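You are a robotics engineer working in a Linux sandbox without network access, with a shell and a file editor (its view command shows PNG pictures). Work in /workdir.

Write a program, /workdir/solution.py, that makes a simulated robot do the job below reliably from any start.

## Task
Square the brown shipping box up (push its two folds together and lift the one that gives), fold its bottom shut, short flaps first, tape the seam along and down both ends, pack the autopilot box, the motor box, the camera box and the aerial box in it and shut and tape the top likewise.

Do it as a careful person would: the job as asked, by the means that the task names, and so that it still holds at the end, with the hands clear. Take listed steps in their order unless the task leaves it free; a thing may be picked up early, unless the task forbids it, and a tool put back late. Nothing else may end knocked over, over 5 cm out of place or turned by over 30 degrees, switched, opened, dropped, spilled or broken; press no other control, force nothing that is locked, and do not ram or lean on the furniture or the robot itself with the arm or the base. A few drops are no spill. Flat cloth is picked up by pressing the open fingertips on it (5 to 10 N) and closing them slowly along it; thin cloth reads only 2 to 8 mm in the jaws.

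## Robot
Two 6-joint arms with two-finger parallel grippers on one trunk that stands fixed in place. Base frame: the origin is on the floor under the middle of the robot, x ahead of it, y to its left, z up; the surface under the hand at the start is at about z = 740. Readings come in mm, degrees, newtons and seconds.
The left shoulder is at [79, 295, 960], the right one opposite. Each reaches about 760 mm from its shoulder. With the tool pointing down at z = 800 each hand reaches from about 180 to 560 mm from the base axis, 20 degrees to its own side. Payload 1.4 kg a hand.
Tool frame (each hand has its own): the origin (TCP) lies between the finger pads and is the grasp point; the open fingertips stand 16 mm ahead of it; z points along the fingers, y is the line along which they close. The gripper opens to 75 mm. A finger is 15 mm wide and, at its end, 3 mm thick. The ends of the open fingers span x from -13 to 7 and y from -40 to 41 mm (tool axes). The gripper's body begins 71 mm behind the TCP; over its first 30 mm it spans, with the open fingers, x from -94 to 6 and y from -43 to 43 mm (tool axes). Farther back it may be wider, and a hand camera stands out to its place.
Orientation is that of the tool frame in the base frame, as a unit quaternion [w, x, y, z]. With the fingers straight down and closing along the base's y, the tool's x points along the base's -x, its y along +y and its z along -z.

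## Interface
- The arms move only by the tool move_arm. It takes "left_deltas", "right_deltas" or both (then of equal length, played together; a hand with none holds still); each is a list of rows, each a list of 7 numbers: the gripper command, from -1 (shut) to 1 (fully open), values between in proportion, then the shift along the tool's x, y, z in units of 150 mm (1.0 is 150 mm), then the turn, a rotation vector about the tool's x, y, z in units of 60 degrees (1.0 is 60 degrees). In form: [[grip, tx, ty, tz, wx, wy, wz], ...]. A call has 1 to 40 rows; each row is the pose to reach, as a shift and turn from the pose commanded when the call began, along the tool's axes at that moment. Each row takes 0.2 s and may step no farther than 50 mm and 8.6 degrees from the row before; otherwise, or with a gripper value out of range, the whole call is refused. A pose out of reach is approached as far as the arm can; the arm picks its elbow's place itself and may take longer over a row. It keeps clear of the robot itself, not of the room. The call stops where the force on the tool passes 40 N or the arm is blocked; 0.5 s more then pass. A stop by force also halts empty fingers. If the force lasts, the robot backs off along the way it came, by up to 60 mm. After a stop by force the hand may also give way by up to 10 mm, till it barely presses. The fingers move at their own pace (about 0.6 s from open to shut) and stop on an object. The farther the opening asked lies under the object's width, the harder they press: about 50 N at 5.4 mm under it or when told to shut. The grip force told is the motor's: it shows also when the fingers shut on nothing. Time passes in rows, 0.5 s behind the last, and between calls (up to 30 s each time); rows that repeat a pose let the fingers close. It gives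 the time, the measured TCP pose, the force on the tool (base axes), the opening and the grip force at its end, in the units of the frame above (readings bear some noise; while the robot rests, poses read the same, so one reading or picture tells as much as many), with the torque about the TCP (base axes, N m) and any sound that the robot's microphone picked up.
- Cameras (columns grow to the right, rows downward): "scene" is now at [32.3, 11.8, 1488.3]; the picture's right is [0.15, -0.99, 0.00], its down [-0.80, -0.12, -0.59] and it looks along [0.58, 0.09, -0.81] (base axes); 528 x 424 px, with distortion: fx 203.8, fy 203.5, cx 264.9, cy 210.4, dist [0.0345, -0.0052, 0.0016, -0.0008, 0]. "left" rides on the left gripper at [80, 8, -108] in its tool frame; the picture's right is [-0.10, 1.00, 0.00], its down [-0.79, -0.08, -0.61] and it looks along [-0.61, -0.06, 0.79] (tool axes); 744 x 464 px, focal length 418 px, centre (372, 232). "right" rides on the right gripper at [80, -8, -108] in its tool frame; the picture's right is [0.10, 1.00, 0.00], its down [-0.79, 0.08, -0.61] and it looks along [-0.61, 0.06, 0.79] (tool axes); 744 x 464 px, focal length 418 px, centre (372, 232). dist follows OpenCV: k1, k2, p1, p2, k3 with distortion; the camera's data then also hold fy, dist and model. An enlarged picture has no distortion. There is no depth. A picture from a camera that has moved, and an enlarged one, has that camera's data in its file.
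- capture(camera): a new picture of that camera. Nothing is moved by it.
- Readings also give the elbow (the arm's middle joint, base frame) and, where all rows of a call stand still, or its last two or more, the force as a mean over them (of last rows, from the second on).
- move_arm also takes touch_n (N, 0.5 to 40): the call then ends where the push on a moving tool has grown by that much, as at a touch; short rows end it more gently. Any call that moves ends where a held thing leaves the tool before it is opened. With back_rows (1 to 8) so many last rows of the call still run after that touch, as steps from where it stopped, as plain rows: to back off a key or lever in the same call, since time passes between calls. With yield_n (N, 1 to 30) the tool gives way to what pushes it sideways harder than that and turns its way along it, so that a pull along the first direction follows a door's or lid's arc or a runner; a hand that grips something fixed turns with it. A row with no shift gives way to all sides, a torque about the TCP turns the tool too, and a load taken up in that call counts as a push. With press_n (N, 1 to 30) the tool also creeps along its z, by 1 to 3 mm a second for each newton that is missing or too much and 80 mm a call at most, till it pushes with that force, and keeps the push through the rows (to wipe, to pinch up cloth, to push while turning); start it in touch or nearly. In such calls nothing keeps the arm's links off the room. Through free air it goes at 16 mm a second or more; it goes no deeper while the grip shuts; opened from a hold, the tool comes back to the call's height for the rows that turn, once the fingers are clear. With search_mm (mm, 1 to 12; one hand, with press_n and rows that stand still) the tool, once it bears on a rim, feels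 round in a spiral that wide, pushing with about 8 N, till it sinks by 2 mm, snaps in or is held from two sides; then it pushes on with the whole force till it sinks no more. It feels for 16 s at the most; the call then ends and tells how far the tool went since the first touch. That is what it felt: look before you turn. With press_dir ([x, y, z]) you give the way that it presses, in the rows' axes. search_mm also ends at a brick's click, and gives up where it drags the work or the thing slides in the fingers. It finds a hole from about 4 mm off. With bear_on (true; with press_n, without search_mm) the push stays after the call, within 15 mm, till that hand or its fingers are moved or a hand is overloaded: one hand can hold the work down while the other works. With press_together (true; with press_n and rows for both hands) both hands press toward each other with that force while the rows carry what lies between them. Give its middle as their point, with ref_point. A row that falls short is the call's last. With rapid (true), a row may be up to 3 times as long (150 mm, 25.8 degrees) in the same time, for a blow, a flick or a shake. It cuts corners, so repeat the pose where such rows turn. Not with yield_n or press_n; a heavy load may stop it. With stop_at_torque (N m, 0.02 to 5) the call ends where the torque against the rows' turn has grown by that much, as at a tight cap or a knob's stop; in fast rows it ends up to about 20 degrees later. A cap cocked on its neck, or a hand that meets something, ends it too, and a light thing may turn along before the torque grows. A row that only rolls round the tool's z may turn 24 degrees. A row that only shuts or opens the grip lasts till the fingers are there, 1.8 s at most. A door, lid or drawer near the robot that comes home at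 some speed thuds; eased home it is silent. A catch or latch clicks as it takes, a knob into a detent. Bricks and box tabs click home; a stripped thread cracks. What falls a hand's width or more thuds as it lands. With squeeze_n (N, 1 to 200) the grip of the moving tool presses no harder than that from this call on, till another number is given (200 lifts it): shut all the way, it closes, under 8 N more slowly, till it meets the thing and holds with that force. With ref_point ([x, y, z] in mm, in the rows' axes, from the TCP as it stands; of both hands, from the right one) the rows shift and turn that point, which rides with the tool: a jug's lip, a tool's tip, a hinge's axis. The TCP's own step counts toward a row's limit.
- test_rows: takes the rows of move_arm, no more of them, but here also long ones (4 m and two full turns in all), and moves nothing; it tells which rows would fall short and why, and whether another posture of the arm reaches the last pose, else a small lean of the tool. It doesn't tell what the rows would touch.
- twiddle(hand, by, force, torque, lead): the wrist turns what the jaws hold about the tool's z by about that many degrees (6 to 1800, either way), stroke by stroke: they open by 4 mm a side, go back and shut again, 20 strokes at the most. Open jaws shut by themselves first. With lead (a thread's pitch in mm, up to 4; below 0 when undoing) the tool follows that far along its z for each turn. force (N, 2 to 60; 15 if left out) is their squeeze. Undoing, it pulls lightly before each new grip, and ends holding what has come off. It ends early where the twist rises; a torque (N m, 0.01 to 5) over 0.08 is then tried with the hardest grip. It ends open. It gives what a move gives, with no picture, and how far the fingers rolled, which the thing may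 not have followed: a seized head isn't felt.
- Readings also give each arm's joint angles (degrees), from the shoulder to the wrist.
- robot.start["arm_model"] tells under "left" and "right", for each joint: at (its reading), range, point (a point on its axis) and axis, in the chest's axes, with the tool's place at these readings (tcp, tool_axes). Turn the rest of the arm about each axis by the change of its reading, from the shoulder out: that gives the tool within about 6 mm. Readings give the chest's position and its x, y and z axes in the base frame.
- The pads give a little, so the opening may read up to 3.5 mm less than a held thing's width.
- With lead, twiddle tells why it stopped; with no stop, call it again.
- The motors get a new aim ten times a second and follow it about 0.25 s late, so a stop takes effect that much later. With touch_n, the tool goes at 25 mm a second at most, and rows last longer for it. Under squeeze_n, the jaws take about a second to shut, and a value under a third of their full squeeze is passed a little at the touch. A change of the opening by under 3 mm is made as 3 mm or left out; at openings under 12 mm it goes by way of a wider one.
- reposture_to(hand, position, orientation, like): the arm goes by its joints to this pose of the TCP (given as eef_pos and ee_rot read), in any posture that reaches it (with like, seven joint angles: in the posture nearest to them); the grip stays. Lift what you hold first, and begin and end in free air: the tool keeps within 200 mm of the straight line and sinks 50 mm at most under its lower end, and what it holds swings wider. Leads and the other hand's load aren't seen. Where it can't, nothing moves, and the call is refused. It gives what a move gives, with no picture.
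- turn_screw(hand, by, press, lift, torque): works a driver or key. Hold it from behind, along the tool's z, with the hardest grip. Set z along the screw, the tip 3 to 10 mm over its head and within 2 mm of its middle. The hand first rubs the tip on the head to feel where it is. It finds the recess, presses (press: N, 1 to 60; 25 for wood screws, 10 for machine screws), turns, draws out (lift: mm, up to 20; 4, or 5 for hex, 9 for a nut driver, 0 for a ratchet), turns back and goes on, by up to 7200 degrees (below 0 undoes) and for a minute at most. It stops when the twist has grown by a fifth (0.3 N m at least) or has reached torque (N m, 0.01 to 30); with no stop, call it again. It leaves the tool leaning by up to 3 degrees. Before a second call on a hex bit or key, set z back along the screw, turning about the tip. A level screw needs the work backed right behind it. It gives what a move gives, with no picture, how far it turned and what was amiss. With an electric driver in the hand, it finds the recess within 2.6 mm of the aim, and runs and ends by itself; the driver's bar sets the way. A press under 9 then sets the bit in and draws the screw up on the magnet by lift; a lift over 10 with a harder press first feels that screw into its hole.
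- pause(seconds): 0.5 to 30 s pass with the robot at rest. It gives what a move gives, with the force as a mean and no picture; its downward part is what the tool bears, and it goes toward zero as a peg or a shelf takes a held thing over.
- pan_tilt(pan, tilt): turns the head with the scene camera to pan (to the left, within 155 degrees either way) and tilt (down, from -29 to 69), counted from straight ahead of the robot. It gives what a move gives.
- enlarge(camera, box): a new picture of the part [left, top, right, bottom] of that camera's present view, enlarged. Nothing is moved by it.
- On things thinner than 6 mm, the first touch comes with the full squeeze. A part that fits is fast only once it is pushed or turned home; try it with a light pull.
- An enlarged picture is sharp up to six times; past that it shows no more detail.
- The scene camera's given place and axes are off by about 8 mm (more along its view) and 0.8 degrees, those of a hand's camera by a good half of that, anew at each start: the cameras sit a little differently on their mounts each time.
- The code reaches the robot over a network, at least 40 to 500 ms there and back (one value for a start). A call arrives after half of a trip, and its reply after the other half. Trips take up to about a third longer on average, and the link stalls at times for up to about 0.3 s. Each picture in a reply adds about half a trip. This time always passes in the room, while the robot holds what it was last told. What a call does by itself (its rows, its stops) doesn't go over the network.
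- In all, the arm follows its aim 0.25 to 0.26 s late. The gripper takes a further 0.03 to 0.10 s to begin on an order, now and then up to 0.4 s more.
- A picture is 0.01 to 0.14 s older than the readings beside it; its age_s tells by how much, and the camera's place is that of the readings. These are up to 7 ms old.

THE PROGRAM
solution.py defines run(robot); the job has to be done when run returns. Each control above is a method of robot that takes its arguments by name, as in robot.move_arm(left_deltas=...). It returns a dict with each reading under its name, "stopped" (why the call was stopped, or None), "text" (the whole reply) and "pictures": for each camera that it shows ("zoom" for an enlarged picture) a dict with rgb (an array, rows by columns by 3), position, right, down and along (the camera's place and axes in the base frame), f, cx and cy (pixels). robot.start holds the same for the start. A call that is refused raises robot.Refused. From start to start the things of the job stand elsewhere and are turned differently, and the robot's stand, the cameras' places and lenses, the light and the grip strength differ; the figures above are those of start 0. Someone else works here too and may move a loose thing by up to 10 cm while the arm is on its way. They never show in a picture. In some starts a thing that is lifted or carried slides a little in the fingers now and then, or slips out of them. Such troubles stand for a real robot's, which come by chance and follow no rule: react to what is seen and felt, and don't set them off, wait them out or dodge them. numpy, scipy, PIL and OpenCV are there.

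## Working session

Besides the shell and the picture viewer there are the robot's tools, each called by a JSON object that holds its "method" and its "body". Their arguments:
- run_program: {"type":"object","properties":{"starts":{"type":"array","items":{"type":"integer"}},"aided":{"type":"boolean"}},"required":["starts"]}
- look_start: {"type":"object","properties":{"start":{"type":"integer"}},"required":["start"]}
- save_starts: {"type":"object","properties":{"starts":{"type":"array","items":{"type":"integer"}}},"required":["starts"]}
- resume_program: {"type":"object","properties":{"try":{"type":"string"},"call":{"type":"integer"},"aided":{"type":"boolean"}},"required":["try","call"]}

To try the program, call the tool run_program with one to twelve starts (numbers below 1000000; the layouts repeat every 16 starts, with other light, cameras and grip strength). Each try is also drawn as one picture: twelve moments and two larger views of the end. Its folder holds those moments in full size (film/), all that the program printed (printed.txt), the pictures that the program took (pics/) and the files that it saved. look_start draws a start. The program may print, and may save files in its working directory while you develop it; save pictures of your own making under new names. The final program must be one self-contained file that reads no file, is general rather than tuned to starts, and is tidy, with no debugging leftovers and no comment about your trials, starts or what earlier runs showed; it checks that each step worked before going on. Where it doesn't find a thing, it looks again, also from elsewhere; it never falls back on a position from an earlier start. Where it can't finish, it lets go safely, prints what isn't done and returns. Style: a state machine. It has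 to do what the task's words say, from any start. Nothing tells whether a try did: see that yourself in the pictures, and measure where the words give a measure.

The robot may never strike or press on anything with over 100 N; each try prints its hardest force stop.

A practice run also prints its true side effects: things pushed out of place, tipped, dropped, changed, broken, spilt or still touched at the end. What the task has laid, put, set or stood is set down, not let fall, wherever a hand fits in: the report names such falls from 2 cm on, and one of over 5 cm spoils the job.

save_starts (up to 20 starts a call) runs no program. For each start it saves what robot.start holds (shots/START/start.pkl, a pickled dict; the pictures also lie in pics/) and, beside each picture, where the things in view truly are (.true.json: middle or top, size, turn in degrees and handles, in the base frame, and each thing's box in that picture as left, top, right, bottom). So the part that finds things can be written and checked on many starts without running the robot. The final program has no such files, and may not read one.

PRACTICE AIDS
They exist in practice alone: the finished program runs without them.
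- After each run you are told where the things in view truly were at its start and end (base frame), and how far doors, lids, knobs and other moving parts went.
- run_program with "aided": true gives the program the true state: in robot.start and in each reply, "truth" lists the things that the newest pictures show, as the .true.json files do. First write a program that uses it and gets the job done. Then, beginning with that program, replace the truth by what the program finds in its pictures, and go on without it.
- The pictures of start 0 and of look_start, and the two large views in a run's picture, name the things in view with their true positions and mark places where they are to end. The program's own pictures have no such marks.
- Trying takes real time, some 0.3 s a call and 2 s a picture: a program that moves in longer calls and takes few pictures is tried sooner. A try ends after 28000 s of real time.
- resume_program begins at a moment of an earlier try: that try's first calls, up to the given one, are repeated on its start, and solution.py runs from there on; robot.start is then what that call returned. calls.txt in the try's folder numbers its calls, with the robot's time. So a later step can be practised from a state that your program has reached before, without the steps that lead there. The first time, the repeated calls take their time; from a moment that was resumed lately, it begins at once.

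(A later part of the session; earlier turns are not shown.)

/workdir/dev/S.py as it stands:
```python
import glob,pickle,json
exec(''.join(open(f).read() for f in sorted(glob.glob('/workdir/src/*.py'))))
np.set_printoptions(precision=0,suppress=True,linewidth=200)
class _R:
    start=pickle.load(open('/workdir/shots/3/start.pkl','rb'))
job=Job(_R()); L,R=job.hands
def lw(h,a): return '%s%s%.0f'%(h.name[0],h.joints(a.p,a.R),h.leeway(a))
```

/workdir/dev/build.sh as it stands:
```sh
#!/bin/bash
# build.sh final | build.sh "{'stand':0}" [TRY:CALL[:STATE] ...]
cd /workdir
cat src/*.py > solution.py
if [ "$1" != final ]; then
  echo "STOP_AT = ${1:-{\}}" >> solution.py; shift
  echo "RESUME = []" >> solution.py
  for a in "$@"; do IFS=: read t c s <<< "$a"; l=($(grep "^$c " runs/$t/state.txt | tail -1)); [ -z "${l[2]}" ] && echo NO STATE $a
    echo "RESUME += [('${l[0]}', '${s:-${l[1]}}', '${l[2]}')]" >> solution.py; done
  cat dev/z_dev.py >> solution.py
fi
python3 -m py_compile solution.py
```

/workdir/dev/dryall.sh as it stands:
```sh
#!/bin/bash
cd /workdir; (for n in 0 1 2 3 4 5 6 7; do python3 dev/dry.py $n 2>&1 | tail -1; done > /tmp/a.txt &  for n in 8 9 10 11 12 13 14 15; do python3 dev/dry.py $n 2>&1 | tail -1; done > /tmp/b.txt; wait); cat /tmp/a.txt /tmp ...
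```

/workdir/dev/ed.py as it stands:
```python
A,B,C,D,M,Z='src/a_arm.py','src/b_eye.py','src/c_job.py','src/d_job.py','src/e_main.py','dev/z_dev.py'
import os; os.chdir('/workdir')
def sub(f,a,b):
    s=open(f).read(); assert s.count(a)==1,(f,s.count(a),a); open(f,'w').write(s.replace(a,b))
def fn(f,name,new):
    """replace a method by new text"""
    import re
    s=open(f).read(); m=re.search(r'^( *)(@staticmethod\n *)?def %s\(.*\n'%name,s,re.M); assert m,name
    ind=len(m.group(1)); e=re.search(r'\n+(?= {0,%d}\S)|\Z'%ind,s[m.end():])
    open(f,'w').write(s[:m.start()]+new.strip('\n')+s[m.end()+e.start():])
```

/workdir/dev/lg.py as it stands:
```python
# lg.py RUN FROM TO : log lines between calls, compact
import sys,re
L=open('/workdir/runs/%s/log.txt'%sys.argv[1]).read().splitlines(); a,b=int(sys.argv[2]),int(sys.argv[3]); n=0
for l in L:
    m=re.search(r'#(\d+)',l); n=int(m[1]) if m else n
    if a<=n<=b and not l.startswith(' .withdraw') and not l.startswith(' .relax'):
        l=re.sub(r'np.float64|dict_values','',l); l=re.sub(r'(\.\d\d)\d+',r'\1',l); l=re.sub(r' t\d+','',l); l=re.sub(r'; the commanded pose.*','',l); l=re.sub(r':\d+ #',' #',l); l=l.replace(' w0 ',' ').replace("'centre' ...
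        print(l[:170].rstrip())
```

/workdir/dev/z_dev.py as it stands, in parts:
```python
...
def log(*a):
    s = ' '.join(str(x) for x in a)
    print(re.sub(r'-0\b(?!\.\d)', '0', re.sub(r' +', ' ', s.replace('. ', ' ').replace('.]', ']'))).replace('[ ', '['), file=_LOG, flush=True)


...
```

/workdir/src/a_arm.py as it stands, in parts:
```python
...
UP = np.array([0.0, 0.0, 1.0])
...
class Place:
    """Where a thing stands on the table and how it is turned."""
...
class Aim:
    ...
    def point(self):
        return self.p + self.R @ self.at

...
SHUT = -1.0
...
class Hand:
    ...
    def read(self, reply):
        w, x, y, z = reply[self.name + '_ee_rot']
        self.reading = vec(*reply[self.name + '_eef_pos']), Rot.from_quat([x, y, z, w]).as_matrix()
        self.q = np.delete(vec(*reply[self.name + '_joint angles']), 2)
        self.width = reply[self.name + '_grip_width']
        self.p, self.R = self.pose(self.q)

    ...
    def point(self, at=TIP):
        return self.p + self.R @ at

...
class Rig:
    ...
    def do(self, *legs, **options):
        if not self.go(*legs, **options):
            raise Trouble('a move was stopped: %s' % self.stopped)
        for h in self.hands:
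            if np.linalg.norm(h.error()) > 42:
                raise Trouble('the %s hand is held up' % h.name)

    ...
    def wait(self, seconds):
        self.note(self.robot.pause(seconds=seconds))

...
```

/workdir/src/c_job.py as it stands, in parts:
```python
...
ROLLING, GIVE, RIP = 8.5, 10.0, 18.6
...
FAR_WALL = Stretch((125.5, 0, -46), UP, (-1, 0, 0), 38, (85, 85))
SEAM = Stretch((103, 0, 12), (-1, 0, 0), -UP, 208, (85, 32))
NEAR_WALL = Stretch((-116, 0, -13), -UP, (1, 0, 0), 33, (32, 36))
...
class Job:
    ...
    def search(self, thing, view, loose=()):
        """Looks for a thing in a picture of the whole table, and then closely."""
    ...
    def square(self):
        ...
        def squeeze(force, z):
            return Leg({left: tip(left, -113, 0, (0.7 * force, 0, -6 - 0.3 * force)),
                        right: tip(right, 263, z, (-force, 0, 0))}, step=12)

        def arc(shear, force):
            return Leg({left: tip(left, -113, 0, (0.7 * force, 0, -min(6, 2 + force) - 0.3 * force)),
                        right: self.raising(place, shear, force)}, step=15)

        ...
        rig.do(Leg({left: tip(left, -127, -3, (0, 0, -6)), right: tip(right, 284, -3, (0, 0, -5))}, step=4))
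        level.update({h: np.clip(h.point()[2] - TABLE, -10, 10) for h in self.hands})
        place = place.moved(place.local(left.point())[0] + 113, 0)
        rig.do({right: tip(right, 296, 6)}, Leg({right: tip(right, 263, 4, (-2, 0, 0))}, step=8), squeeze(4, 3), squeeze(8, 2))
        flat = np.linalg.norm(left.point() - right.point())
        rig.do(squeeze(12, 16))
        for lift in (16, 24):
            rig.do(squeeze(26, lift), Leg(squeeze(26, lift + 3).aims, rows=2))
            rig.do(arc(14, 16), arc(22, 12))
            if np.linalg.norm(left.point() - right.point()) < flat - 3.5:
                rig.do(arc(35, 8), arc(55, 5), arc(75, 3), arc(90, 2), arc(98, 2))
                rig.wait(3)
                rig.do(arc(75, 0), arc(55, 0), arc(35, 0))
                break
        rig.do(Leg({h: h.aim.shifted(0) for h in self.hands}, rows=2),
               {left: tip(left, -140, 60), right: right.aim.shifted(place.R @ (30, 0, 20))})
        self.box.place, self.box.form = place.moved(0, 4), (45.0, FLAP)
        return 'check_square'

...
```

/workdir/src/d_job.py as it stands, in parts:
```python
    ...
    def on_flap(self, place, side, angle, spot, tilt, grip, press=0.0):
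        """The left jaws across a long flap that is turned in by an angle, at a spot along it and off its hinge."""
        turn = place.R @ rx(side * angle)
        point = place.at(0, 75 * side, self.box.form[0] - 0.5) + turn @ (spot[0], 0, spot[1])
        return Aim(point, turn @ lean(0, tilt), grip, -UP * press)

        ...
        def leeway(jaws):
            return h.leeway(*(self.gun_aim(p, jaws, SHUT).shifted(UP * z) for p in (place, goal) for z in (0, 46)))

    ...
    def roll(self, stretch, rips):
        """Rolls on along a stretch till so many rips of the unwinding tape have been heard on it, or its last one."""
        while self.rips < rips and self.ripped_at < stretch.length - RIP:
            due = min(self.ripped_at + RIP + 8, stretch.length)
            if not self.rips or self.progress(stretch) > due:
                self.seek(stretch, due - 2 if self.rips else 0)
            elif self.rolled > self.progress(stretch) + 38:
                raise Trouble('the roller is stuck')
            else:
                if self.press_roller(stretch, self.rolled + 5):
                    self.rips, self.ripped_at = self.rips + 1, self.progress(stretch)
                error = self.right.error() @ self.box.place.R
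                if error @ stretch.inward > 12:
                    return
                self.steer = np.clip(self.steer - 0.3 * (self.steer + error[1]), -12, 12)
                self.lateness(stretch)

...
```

```bash
cd /workdir; python3 - <<'E'
exec(open('/workdir/dev/ed.py').read())
sub(C,"""            rig.do(arc(14, 16), arc(22, 12))
            if np.linalg.norm(left.point() - right.point()) < flat - 3.5:
                rig.do(arc(35, 8), arc(55, 5), arc(75, 3), arc(90, 2), arc(98, 2))
                rig.wait(3)
                rig.do(arc(75, 0), arc(55, 0), arc(35, 0))
                break
""","""            rig.do(arc(14, 16), arc(22, 12), arc(35, 8))
            log('   span', flat - np.linalg.norm(left.point() - right.point()))
            if np.linalg.norm(left.point() - right.point()) < flat - 10:
                rig.do(arc(55, 5), arc(75, 3), arc(90, 2), arc(98, 2))
                rig.wait(3)
                rig.do(arc(75, 0), arc(55, 0), arc(35, 0))
                break
            rig.do(arc(20, 8), squeeze(8, 5))
""")
E
python3 dev/lg.py 085_start24 523 642 | cut -c1-200
```

```text
 see #523 shipping ok [0.96] (452 -118 -36) [104 90 90 90] err(-4 -3 0) back_b=90 back_t=90 front_b=90 front_t=90 leftW=90 left_b=90 left_t=90 right_b=90 right_t=90
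== tape #523
 .take_gun #524 R[464 -486 813] e[0 -2 1] r0 F[-4 3 0] w60
 see #525 tape NO [0.87] (481 -430 56) err(-1 -6 2)
 .take_gun #528 R[471 -470 754] e[-1 4 0] r1 F[1 -1 0] w60
 .take_gun #531 R[472 -474 751] e[1 0 -2] r0 F[1 1 1] w22
 .take_gun #532 R[472 -472 796] e[1 2 3] r1 F[-2 2 -6] w22
 .tape #534 R[489 -214 907] e[4 2 4] r2 F[-1 0 -3] w22
 .land #535 R[491 -214 890] e[6 3 10] r2 F[2 0 -3] w22
 roll #538 s2 e [-2 -3 -3] d-5+0 y0 F [1 1 1] tape
 roll #539 s2 e [-2 -2 -1] d-5+0 y3 F [2 1 4] tape
 roll #540 s2 e [-2 -1 -2] d-5+0 y4 F [1 1 6] tape
 .tape #541 R[573 -216 874] e[1 -4 -2] r1 F[-6 0 -7] w22
 .land #542 R[566 -213 797] e[-2 -4 -3] r1 F[-3 0 -2] w22
 roll #545 s3 e [2 2 3] d-5+0 y0 F [6 1 -4] tape
 roll #546 s2 e [-3 2 2] d-5+0 y-2 F [5 -1 -3] tape
 roll #547 s3 e [-3 3 3] d-5+0 y1 F [10 1 -5] tape
 roll #549 s2 e [-1 3 2] d3+0 y5 F [11 3 -5] seek
 roll #551 s4 e [-1 4 3] d11+0 y5 F [8 0 -6] !rip seek
 roll #553 s2 e [0 3 1] d22+0 y5 F [10 1 -4] seek
 roll #556 s17 e [0 2 1] d22-1 y6 F [7 -1 -8] !rip
 roll #559 s31 e [0 1 0] d22-1 y6 F [6 -1 -8] !rip
 .tape #560 R[571 -178 878] e[1 1 -2] r1 F[1 0 -7] w22
== tape_seam #560
 .land #561 R[552 -161 886] e[4 1 6] r1 F[6 -1 -2] w22
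 roll #563 s-1 e [1 2 4] d22+0 y0 F [2 0 1] !rip tape_seam
 roll #564 s-1 e [1 1 -1] d22+0 y-4 F [0 1 0] tape_seam
 roll #565 s-2 e [2 0 -1] d22+0 y-3 F [0 -1 4] tape_seam
 roll #572 s17 e [18 -1 0] d22+1 y-2 F [4 1 4] !rip
 roll #576 s36 e [19 0 0] d22+1 y-2 F [3 0 4] !rip
 roll #579 s53 e [17 0 0] d22+0 y-3 F [4 1 4] !rip
 roll #583 s75 e [15 -1 0] d22+0 y-3 F [2 1 4] !rip
 .tape_seam #584 L[392 103 923] e[2 2 -1] r1 F[3 -2 1]
 roll #588 s93 e [12 -2 0] d22+1 y-3 F [3 0 4] !rip
 roll #590 s109 e [6 -2 -1] d22+1 y-3 F [1 0 4] !rip
 roll #594 s129 e [6 -5 0] d22+3 y-2 F [3 3 4] !rip
 roll #599 s154 e [6 -7 -1] d22+6 y-1 F [1 0 3] !rip
 roll #603 s170 e [10 -9 -1] d22+7 y3 F [2 -1 4] !rip
 roll #607 s191 e [9 -11 0] d22+9 y5 F [0 -1 5] !rip
== tape_end #607
 .tape_end #609 R[350 -12 834] e[-2 -7 1] r1 F[0 0 -2] w22
 .tape_end #610 L[449 -69 877] e[-1 0 1] r0 F[-2 0 1]
 .tape_end #613 L[449 -72 846] e[-1 -2 0] r0 F[2 0 11]
 .land #614 L[449 -72 846] e[-1 -2 0] r0 F[0 -1 12] R[354 -24 833] e[0 -6 0] r1 F[0 3 -6] w22
 roll #617 s-1 e [-14 9 1] d22+0 y0 F [-5 -1 -3] !snap, rip tape_end
 roll #618 s3 e [-2 -2 -3] d22+0 y-14 F [-4 0 -3] tape_end
 roll #619 s3 e [2 -4 -3] d22+0 y-16 F [-6 -1 -2] tape_end
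 roll #620 s6 e [0 -2 -1] d22+0 y-14 F [-8 0 -1] !rip
 roll #625 s25 e [0 0 5] d22+1 y-15 F [-9 2 -6] !rip
 snap #626 near back_b=90 back_t=90 front_b=90 front_t=90 leftW=90 left_b=90 left_t=90 right_t=90 {[502, -53, 792.0], 'yaw': -36, 'tilt': 90}
 gun in tool: centre [43 14 3] handle [-50 -4 -1] w 21.8 Fg None
 .tape_end #627 L[448 -71 846] e[-2 -1 0] r1 F[-1 0 12] R[345 -5 810] e[-2 7 0] r1 F[2 0 -7] w22
 .tape_end #628 L[445 -69 870] e[-5 0 -6] r2 F[-4 1 -1]
 .tape_end #630 R[343 -3 895] e[0 6 4] r1 F[0 1 -5] w22 !snap
== check_tape #630
 .leave_gun #632 R[461 -478 797] e[-1 -1 4] r1 F[-3 2 -4] w22
 .leave_gun #634 R[464 -479 756] e[3 -1 2] r1 F[0 1 -2] w22
 .leave_gun #635 R[455 -490 819] e[1 -1 -3] r0 F[2 -2 -1] w60
 see #638 shipping ok [0.9] (455 -116 -37) [104 90 90 90] err(-2 -1 -1) back_b=90 back_t=90 front_t=90 leftW=90 left_t=90 right_b=90 right_t=90
== ready_gun #638
 see #640 tape ok [0.88] (473 -439 57)
== swivel #640
== hold #640
 see #642 shipping ok [0.9] (454 -116 -38) [104 90 90 90] err(-3 -1 -2) back_b=90 back_t=90 front_t=90 leftW=90 left_t=90 right_b=90 right_t=90
 taped 009999999999999999999999999999999999999999999999999
```

```bash
cd /workdir; python3 dev/lg.py 085_start23 172 204 | cut -c1-220
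```

```text
 snap #172 leftW=90 left_b=151 right_b=151 {[353, -27, 866.0], 'yaw': -89, 'tilt': 90}
 .short_flaps #173 L[450 80 1000] e[1 0 0] r0 F[-2 0 -2] R[454 -130 999] e[1 1 -1] r1 F[-1 0 -2]
== ready_gun #173
 see #175 tape ok [0.89] (610 -549 34)
 .move_gun #176 R[635 -519 840] e[-1 3 2] r0 F[-6 2 0]
 see #177 tape NO [0.89] (610 -549 34) err(1 -8 4)
 .move_gun #181 R[557 -447 808] e[0 0 0] r0 F[0 0 0] STOP stopped in row 4 (right hand): the arm was blocked (hand on something outside)
!! Trouble a move was stopped: stopped in row 4 (right hand): the arm was blocked (hand on something outside)
== let_go #181
 .draw_back #183 L[441 116 1044] e[0 0 -5] r1 F[-2 -1 -3]
 .draw_back #184 R[517 -436 854] e[-7 2 -5] r2 F[2 -1 0]
== ready_gun #184
 see #187 tape ok [0.88, 0.88] (537 -486 36)
 .take_gun #188 R[498 -536 811] e[2 1 2] r0 F[-5 3 0] w60
 see #189 tape NO [0.88] (537 -486 36) err(0 -7 3)
 .take_gun #192 R[511 -523 754] e[-5 -1 -1] r0 F[-2 2 2] w60
 .take_gun #194 R[515 -522 752] e[-1 0 -2] r0 F[-4 2 0] w22
 .take_gun #196 R[518 -522 795] e[2 0 0] r1 F[1 0 -6] w22
 .leave_gun #197 R[466 -476 794] e[2 -1 0] r0 F[6 -4 -5] w22
 .leave_gun #199 R[466 -474 760] e[2 0 6] r1 F[-3 2 -2] w22
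 .leave_gun #200 R[447 -501 818] e[0 -2 0] r0 F[4 -3 -1] w60
== ready_gun #201
 see #203 tape ok [0.86] (471 -434 57)
== swivel #203
```

```bash
cd /workdir; python3 - <<'E'
import glob,re
for f in sorted(glob.glob('runs/0[78]*/log.txt')):
    st=None; cur=[]
    for l in open(f):
        m=re.match(r'== (\w+)',l)
        if m:
            st=m[1]
            if st=='tape': cur=['W']
            elif st=='tape_seam': cur.append('| S')
            elif st=='tape_end': cur.append('| N')
            elif cur and st not in('check_tape',): print(f[5:16],' '.join(cur)); cur=[]
        elif cur:
            m=re.search(r'roll #\d+ s(-?\d+).* y(-?\d+) F.*?(!.*)?$',l)
            if m and m[3]: cur.append(m[1]+('X' if 'snap' in m[3] else '')+('*' if m[3].count('rip')>1 else ''))
            elif 'snap' in l and '!' in l: cur.append('X')
            if m: y=m[2]
            if ' near ' in l: cur.append('y'+y)
            if 'taped' in l: t=l.split()[1]; cur.append(t[:6]+'..'+t[-6:]+('' if set(t[6:-6])<=set('789') else ' GAP'))
    if cur: print(f[5:16],' '.join(cur))
E
```

```text
071_start18 W | S | N
071_start18 W | S | N
071_start18 W | S | N
071_start18 W | S X | N
071_start19 W | S | N X X
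071_start19 W | S | N
071_start19 W X | S X
071_start19 W | S | N
071_start19 W | S | N
071_start21 W | S | N
071_start21 W | S | N
071_start21 W
071_start22 W | S | N
071_start22 W | S | N
071_start22 W | S | N
071_start22 W | S | N
071_start22 W | S | N
071_start22 W | S | N
075_start19 W 7 11 34 | S 2 4 25 44 65 81 98 114 131 152 173 188
076_start19 W 1 13 34 | S -2 16 35 55 71 89 107 124 144 162 178 201 | N -5 2 22 y2 X
077_start19 W 1 10 30 | S -3 17 39 54 72 89 106 123 144 161 182 201 | N 1 7 25 y2 X 999999..999999
078_start19 W 6 11 29 | S 0 13 36 50 72 91 104 124 140 162 178 199 | N -4 7 23 y1 X 999999..999999
081_start19 W 4 11 32 | S -2 16 35 54 70 89 106 122 142 158 182 199 | N -4 3 23 y2 X
081_start19 W
081_start19 W
081_start19 W
085_start19 W 8 10 35 | S -1 16 35 51 71 89 107 121 144 159 176 197 | N 1 5 26 y2 X 999999..999999
085_start19 W 4 15 37 | S -1 14 33 49 70 84 103 125 142 158 181 198 | N 1 6 22 y-6 X 999999..999999
085_start21 W 1 11 32 | S -1 19 37 54 74 92 111 127 149 165 186 205 | N -1 4 25 y-3 X 999999..999999
085_start23 W 2 13 34 | S -3 16 36 55 71 91 109 129 146 168 188 203 | N -5 6 24 y-2 X 999999..999999
085_start24 W 2 16 38 | S -1 14 33 50 71 88 109 129 145 164 185 206 | N 0 7 24 y-3 X 999999..999999
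085_start24 W 4 17 31 | S -1 17 36 53 75 93 109 129 154 170 191 | N -1X 6 25 y-15 X
085_start24 W 0 13 35 | S -2 14 33 52 68 86 108 132 148 171 189 209 | N -1 5 32 y-10 X 999999..999999
085_start26 W 2 12 37 | S -1 16 33 52 70 88 107 127 145 166 182 202 | N 1 7 23 y1 X 999999..999999
085_start28 W 4 14 35 | S -1 13 32 51 69 90 110 130 146 162 182 204 | N -1 4 25 y-3 X 999999..999999
085_start28 W -1 14 30 | S 2 14 32 51 68 87 107 128 149 167 187 208 | N -1 6 25 y-10 X 999999..999999
```

```bash
cd /workdir; python3 - <<'E'
exec(open('/workdir/dev/ed.py').read())
sub(C,"-UP, 208, (85, 32))","-UP, 215, (85, 30))")
sub(D,"due = min(self.ripped_at + RIP + 8, stretch.length)","due = min(self.ripped_at + RIP + 8, stretch.length + 5)")
E
cat dev/dry.py | head -70; dev/build.sh "{}"; Z=1 dev/dryall.sh
```

```text
"""dry run of solution.py (dev build) with stub perception: dry.py LAYOUT [STATE]"""
import sys, pickle, os, json, glob, time, numpy as np
sys.path.insert(0,'/workdir'); n=int(sys.argv[1]); os.makedirs(f'/tmp/dry{n}',exist_ok=True); os.chdir(f'/tmp/dry{n}')
import solution as S
from scipy.spatial.transform import Rotation as Rot
EDGE=[(315,525),(215,325),(185,340),(250,485),(235,485),(220,490),(175,350),(325,490),(265,525),(265,325),(225,485),(250,390),(175,525),(310,485),(280,380),(300,485)][n]
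T={}
for f in glob.glob(f'/workdir/shots/{n}/pics/*.true.json'): T.update({t['name']:t for t in json.load(open(f))['things']})
if os.path.exists('/workdir/dev/extra.json'): X=json.load(open('/workdir/dev/extra.json')).get(str(n),{})
else: X={}
class Fake:
    class Refused(Exception): pass
    def __init__(s):
        s.start=pickle.load(open(f'/workdir/shots/{n}/start.pkl','rb')); s.r=dict(s.start); s.r.update(stopped=None,text='',clock=0); s.r.pop('truth',0); s.cmd={h:(np.array(s.r[h+'_eef_pos']),Rot.from_quat(np.roll(s.r[h+'_ee_rot'],-1)).as_matrix()) for h in ('left','right')}
    def move_arm(s,**k):
        for h in job.hands:
            if h.name+'_deltas' in k:
                rows=k[h.name+'_deltas']; assert len(rows)<=40
                q=h.joints(h.aim.p,h.aim.R); p,R=S.forward(h.side,q)[:2]
                s.r[h.name+'_eef_pos']=list(p); s.r[h.name+'_ee_rot']=list(np.roll(Rot.from_matrix(R).as_quat(),1)); s.r[h.name+'_joint angles']=list(np.insert(q,2,0))
                s.r[h.name+'_grip_width']=max(37.5*(1+rows[-1][0]),s.thick())
        s.r['clock']+=.2*len(rows)+.7; s.r['text']='heard: rip' if HEAR[0] else ''
        return dict(s.r)
    def thick(s):
        f=sys._getframe()
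        while f:
            if f.f_code.co_name in ('pick',) : return f.f_locals['grasp'].width
            if f.f_code.co_name in ('take_gun',) : return 22
            if f.f_code.co_name in ('stand','slide','long_flaps') : return 2.5
            f=f.f_back
        return job.held.form[1] if job.held and job.held.form else 22 if job.held else 0
    def pause(s,seconds): s.r['clock']+=seconds; return dict(s.r)
    def __getattr__(s,n): return lambda **k: dict(s.r)
HEAR=[True]
job=S.Job(S.Counted(Fake()))
def true(th):
    k={'shipping box':'brown shipping box','tape gun':'red tape gun'}.get(th.name,th.name+' box')
    if k in X: return S.Place(*X[k])
    if k in T: return S.Place(*T[k]['centre'][:2],T[k]['yaw'])
    return S.Place(*{'brown shipping box':(420,-313 if n==1 else -130,0),'red tape gun':(500,-600 if n in (2,11,14) else -470,0)}[k])
class V:
    light=np.zeros((5,5))
    def sample(s,im,grid): return (grid[...,0]>EDGE[0])&(grid[...,1]<EDGE[1])&(grid[...,1]>EDGE[1]-1200)&~((grid[...,0]>(565 if n==6 else 700))&(grid[...,1]<-20))
    def any(s,*a): return np.zeros((5,5),bool)
    def hide(s,*a): pass
    def patches(s,*a): return []
    hidden=np.zeros((5,5),bool)
    def blobs(s,*a): return []
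    def find(s,th,*a):
        if th.shape is S.carton: th.place=S.Place(455,-25,-90)
        return (th.shape is S.carton,)
    def cover(s,*a): return np.zeros((5,5),np.uint8)
    def fingertip(s,h): return np.zeros(2)
def glance(th,loose=(),lead=0):
    th.place=th.place or true(th)
    return True
job.sight=lambda th: (S.DEV.update(fit=(1,th.place,(0,0,0,0))), th.place)[1]; job.sight_held=lambda *a: np.zeros(3)
def recognise(*o):
    job.stand_aside(); st=sys._getframe(1).f_code.co_name
    if st=='check_square': return
    pl=job.box.place; job.box=S.Thing('shipping box','brown',*o[0]); job.box.place=S.Place(455,-25,-90) if st=='check_stand' else pl
job.recognise=recognise
job.glance=glance; job.search=lambda th,*a: glance(th); job.tell_ends=lambda: None
job.eye.look=lambda *a: V(); job.eye.turn=lambda *a: None
S.instrument(job); S.snap=lambda *a: None
rng=np.random.default_rng(int(os.environ.get('SEED',0))*100+n)
def cal(s):
    for h in job.hands:
        z=rng.normal(size=6)*(.6,.6,.6,3,2.3,1.8)*float(os.environ.get('Z',0)); a=S.vec(400,300*h.side,800)
        h.adjust(z,a-S.forward(h.side,S.inverse(h.side,a,S.DOWN)[0]+z)[0])
0 cpu10 t821 c4 d2 p7 finish 
1 cpu9 t832 c5 d3 p5 finish 
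2 cpu9 t811 c5 d2 p5 finish 
3 cpu9 t809 c4 d2 p6 finish 
4 cpu9 t764 c3 d2 p5 finish 
5 cpu10 t784 c3 d2 p6 finish 
6 cpu10 t815 c5 d2 p5 finish 
7 cpu9 t811 c4 d2 p6 finish 
8 cpu8 t764 c2 d2 p6 finish 
9 cpu9 t814 c5 d2 p5 finish 
10 cpu9 t793 c4 d3 p5 finish 
11 cpu9 t814 c5 d2 p5 finish 
12 cpu8 t737 c2 d2 p5 finish 
13 cpu11 t820 c4 d2 p7 finish 
14 cpu10 t827 c4 d3 p6 finish 
15 cpu10 t802 c4 d2 p6 finish 
```

```bash
cd /workdir; cat > /tmp/t3.py <<'E'
exec(open('/workdir/dev/S.py').read())
for rim,pl in ((177,Place(430,-25,-90)),(177,Place(455,-25,-80)),(104.5,Place(390,15,-90)),(104.5,Place(375,15,-100))):
    job.box.form=(rim,0,0,0)
    for side in (-1,1):
        print(rim,side,[round(L.leeway(*[job.on_flap(pl,side,a,(-30,56+up),t,SHUT) for a in (0,-20) for up in (0,72)])) for t in (34,40,46,52,58)])
E
python3 /tmp/t3.py; cp -r src bak/src_0045; dev/build.sh "{'!':4}"
```

```text
177 -1 [12, 15, 18, 22, 26]
177 1 [-28, -25, -22, -19, -15]
177 -1 [10, 14, 18, 22, 27]
177 1 [-26, -22, -19, -15, -10]
104.5 -1 [30, 33, 31, 27, 24]
104.5 1 [-16, -14, -11, -8, -4]
104.5 -1 [29, 31, 31, 29, 27]
104.5 1 [-20, -19, -18, -16, -15]
```

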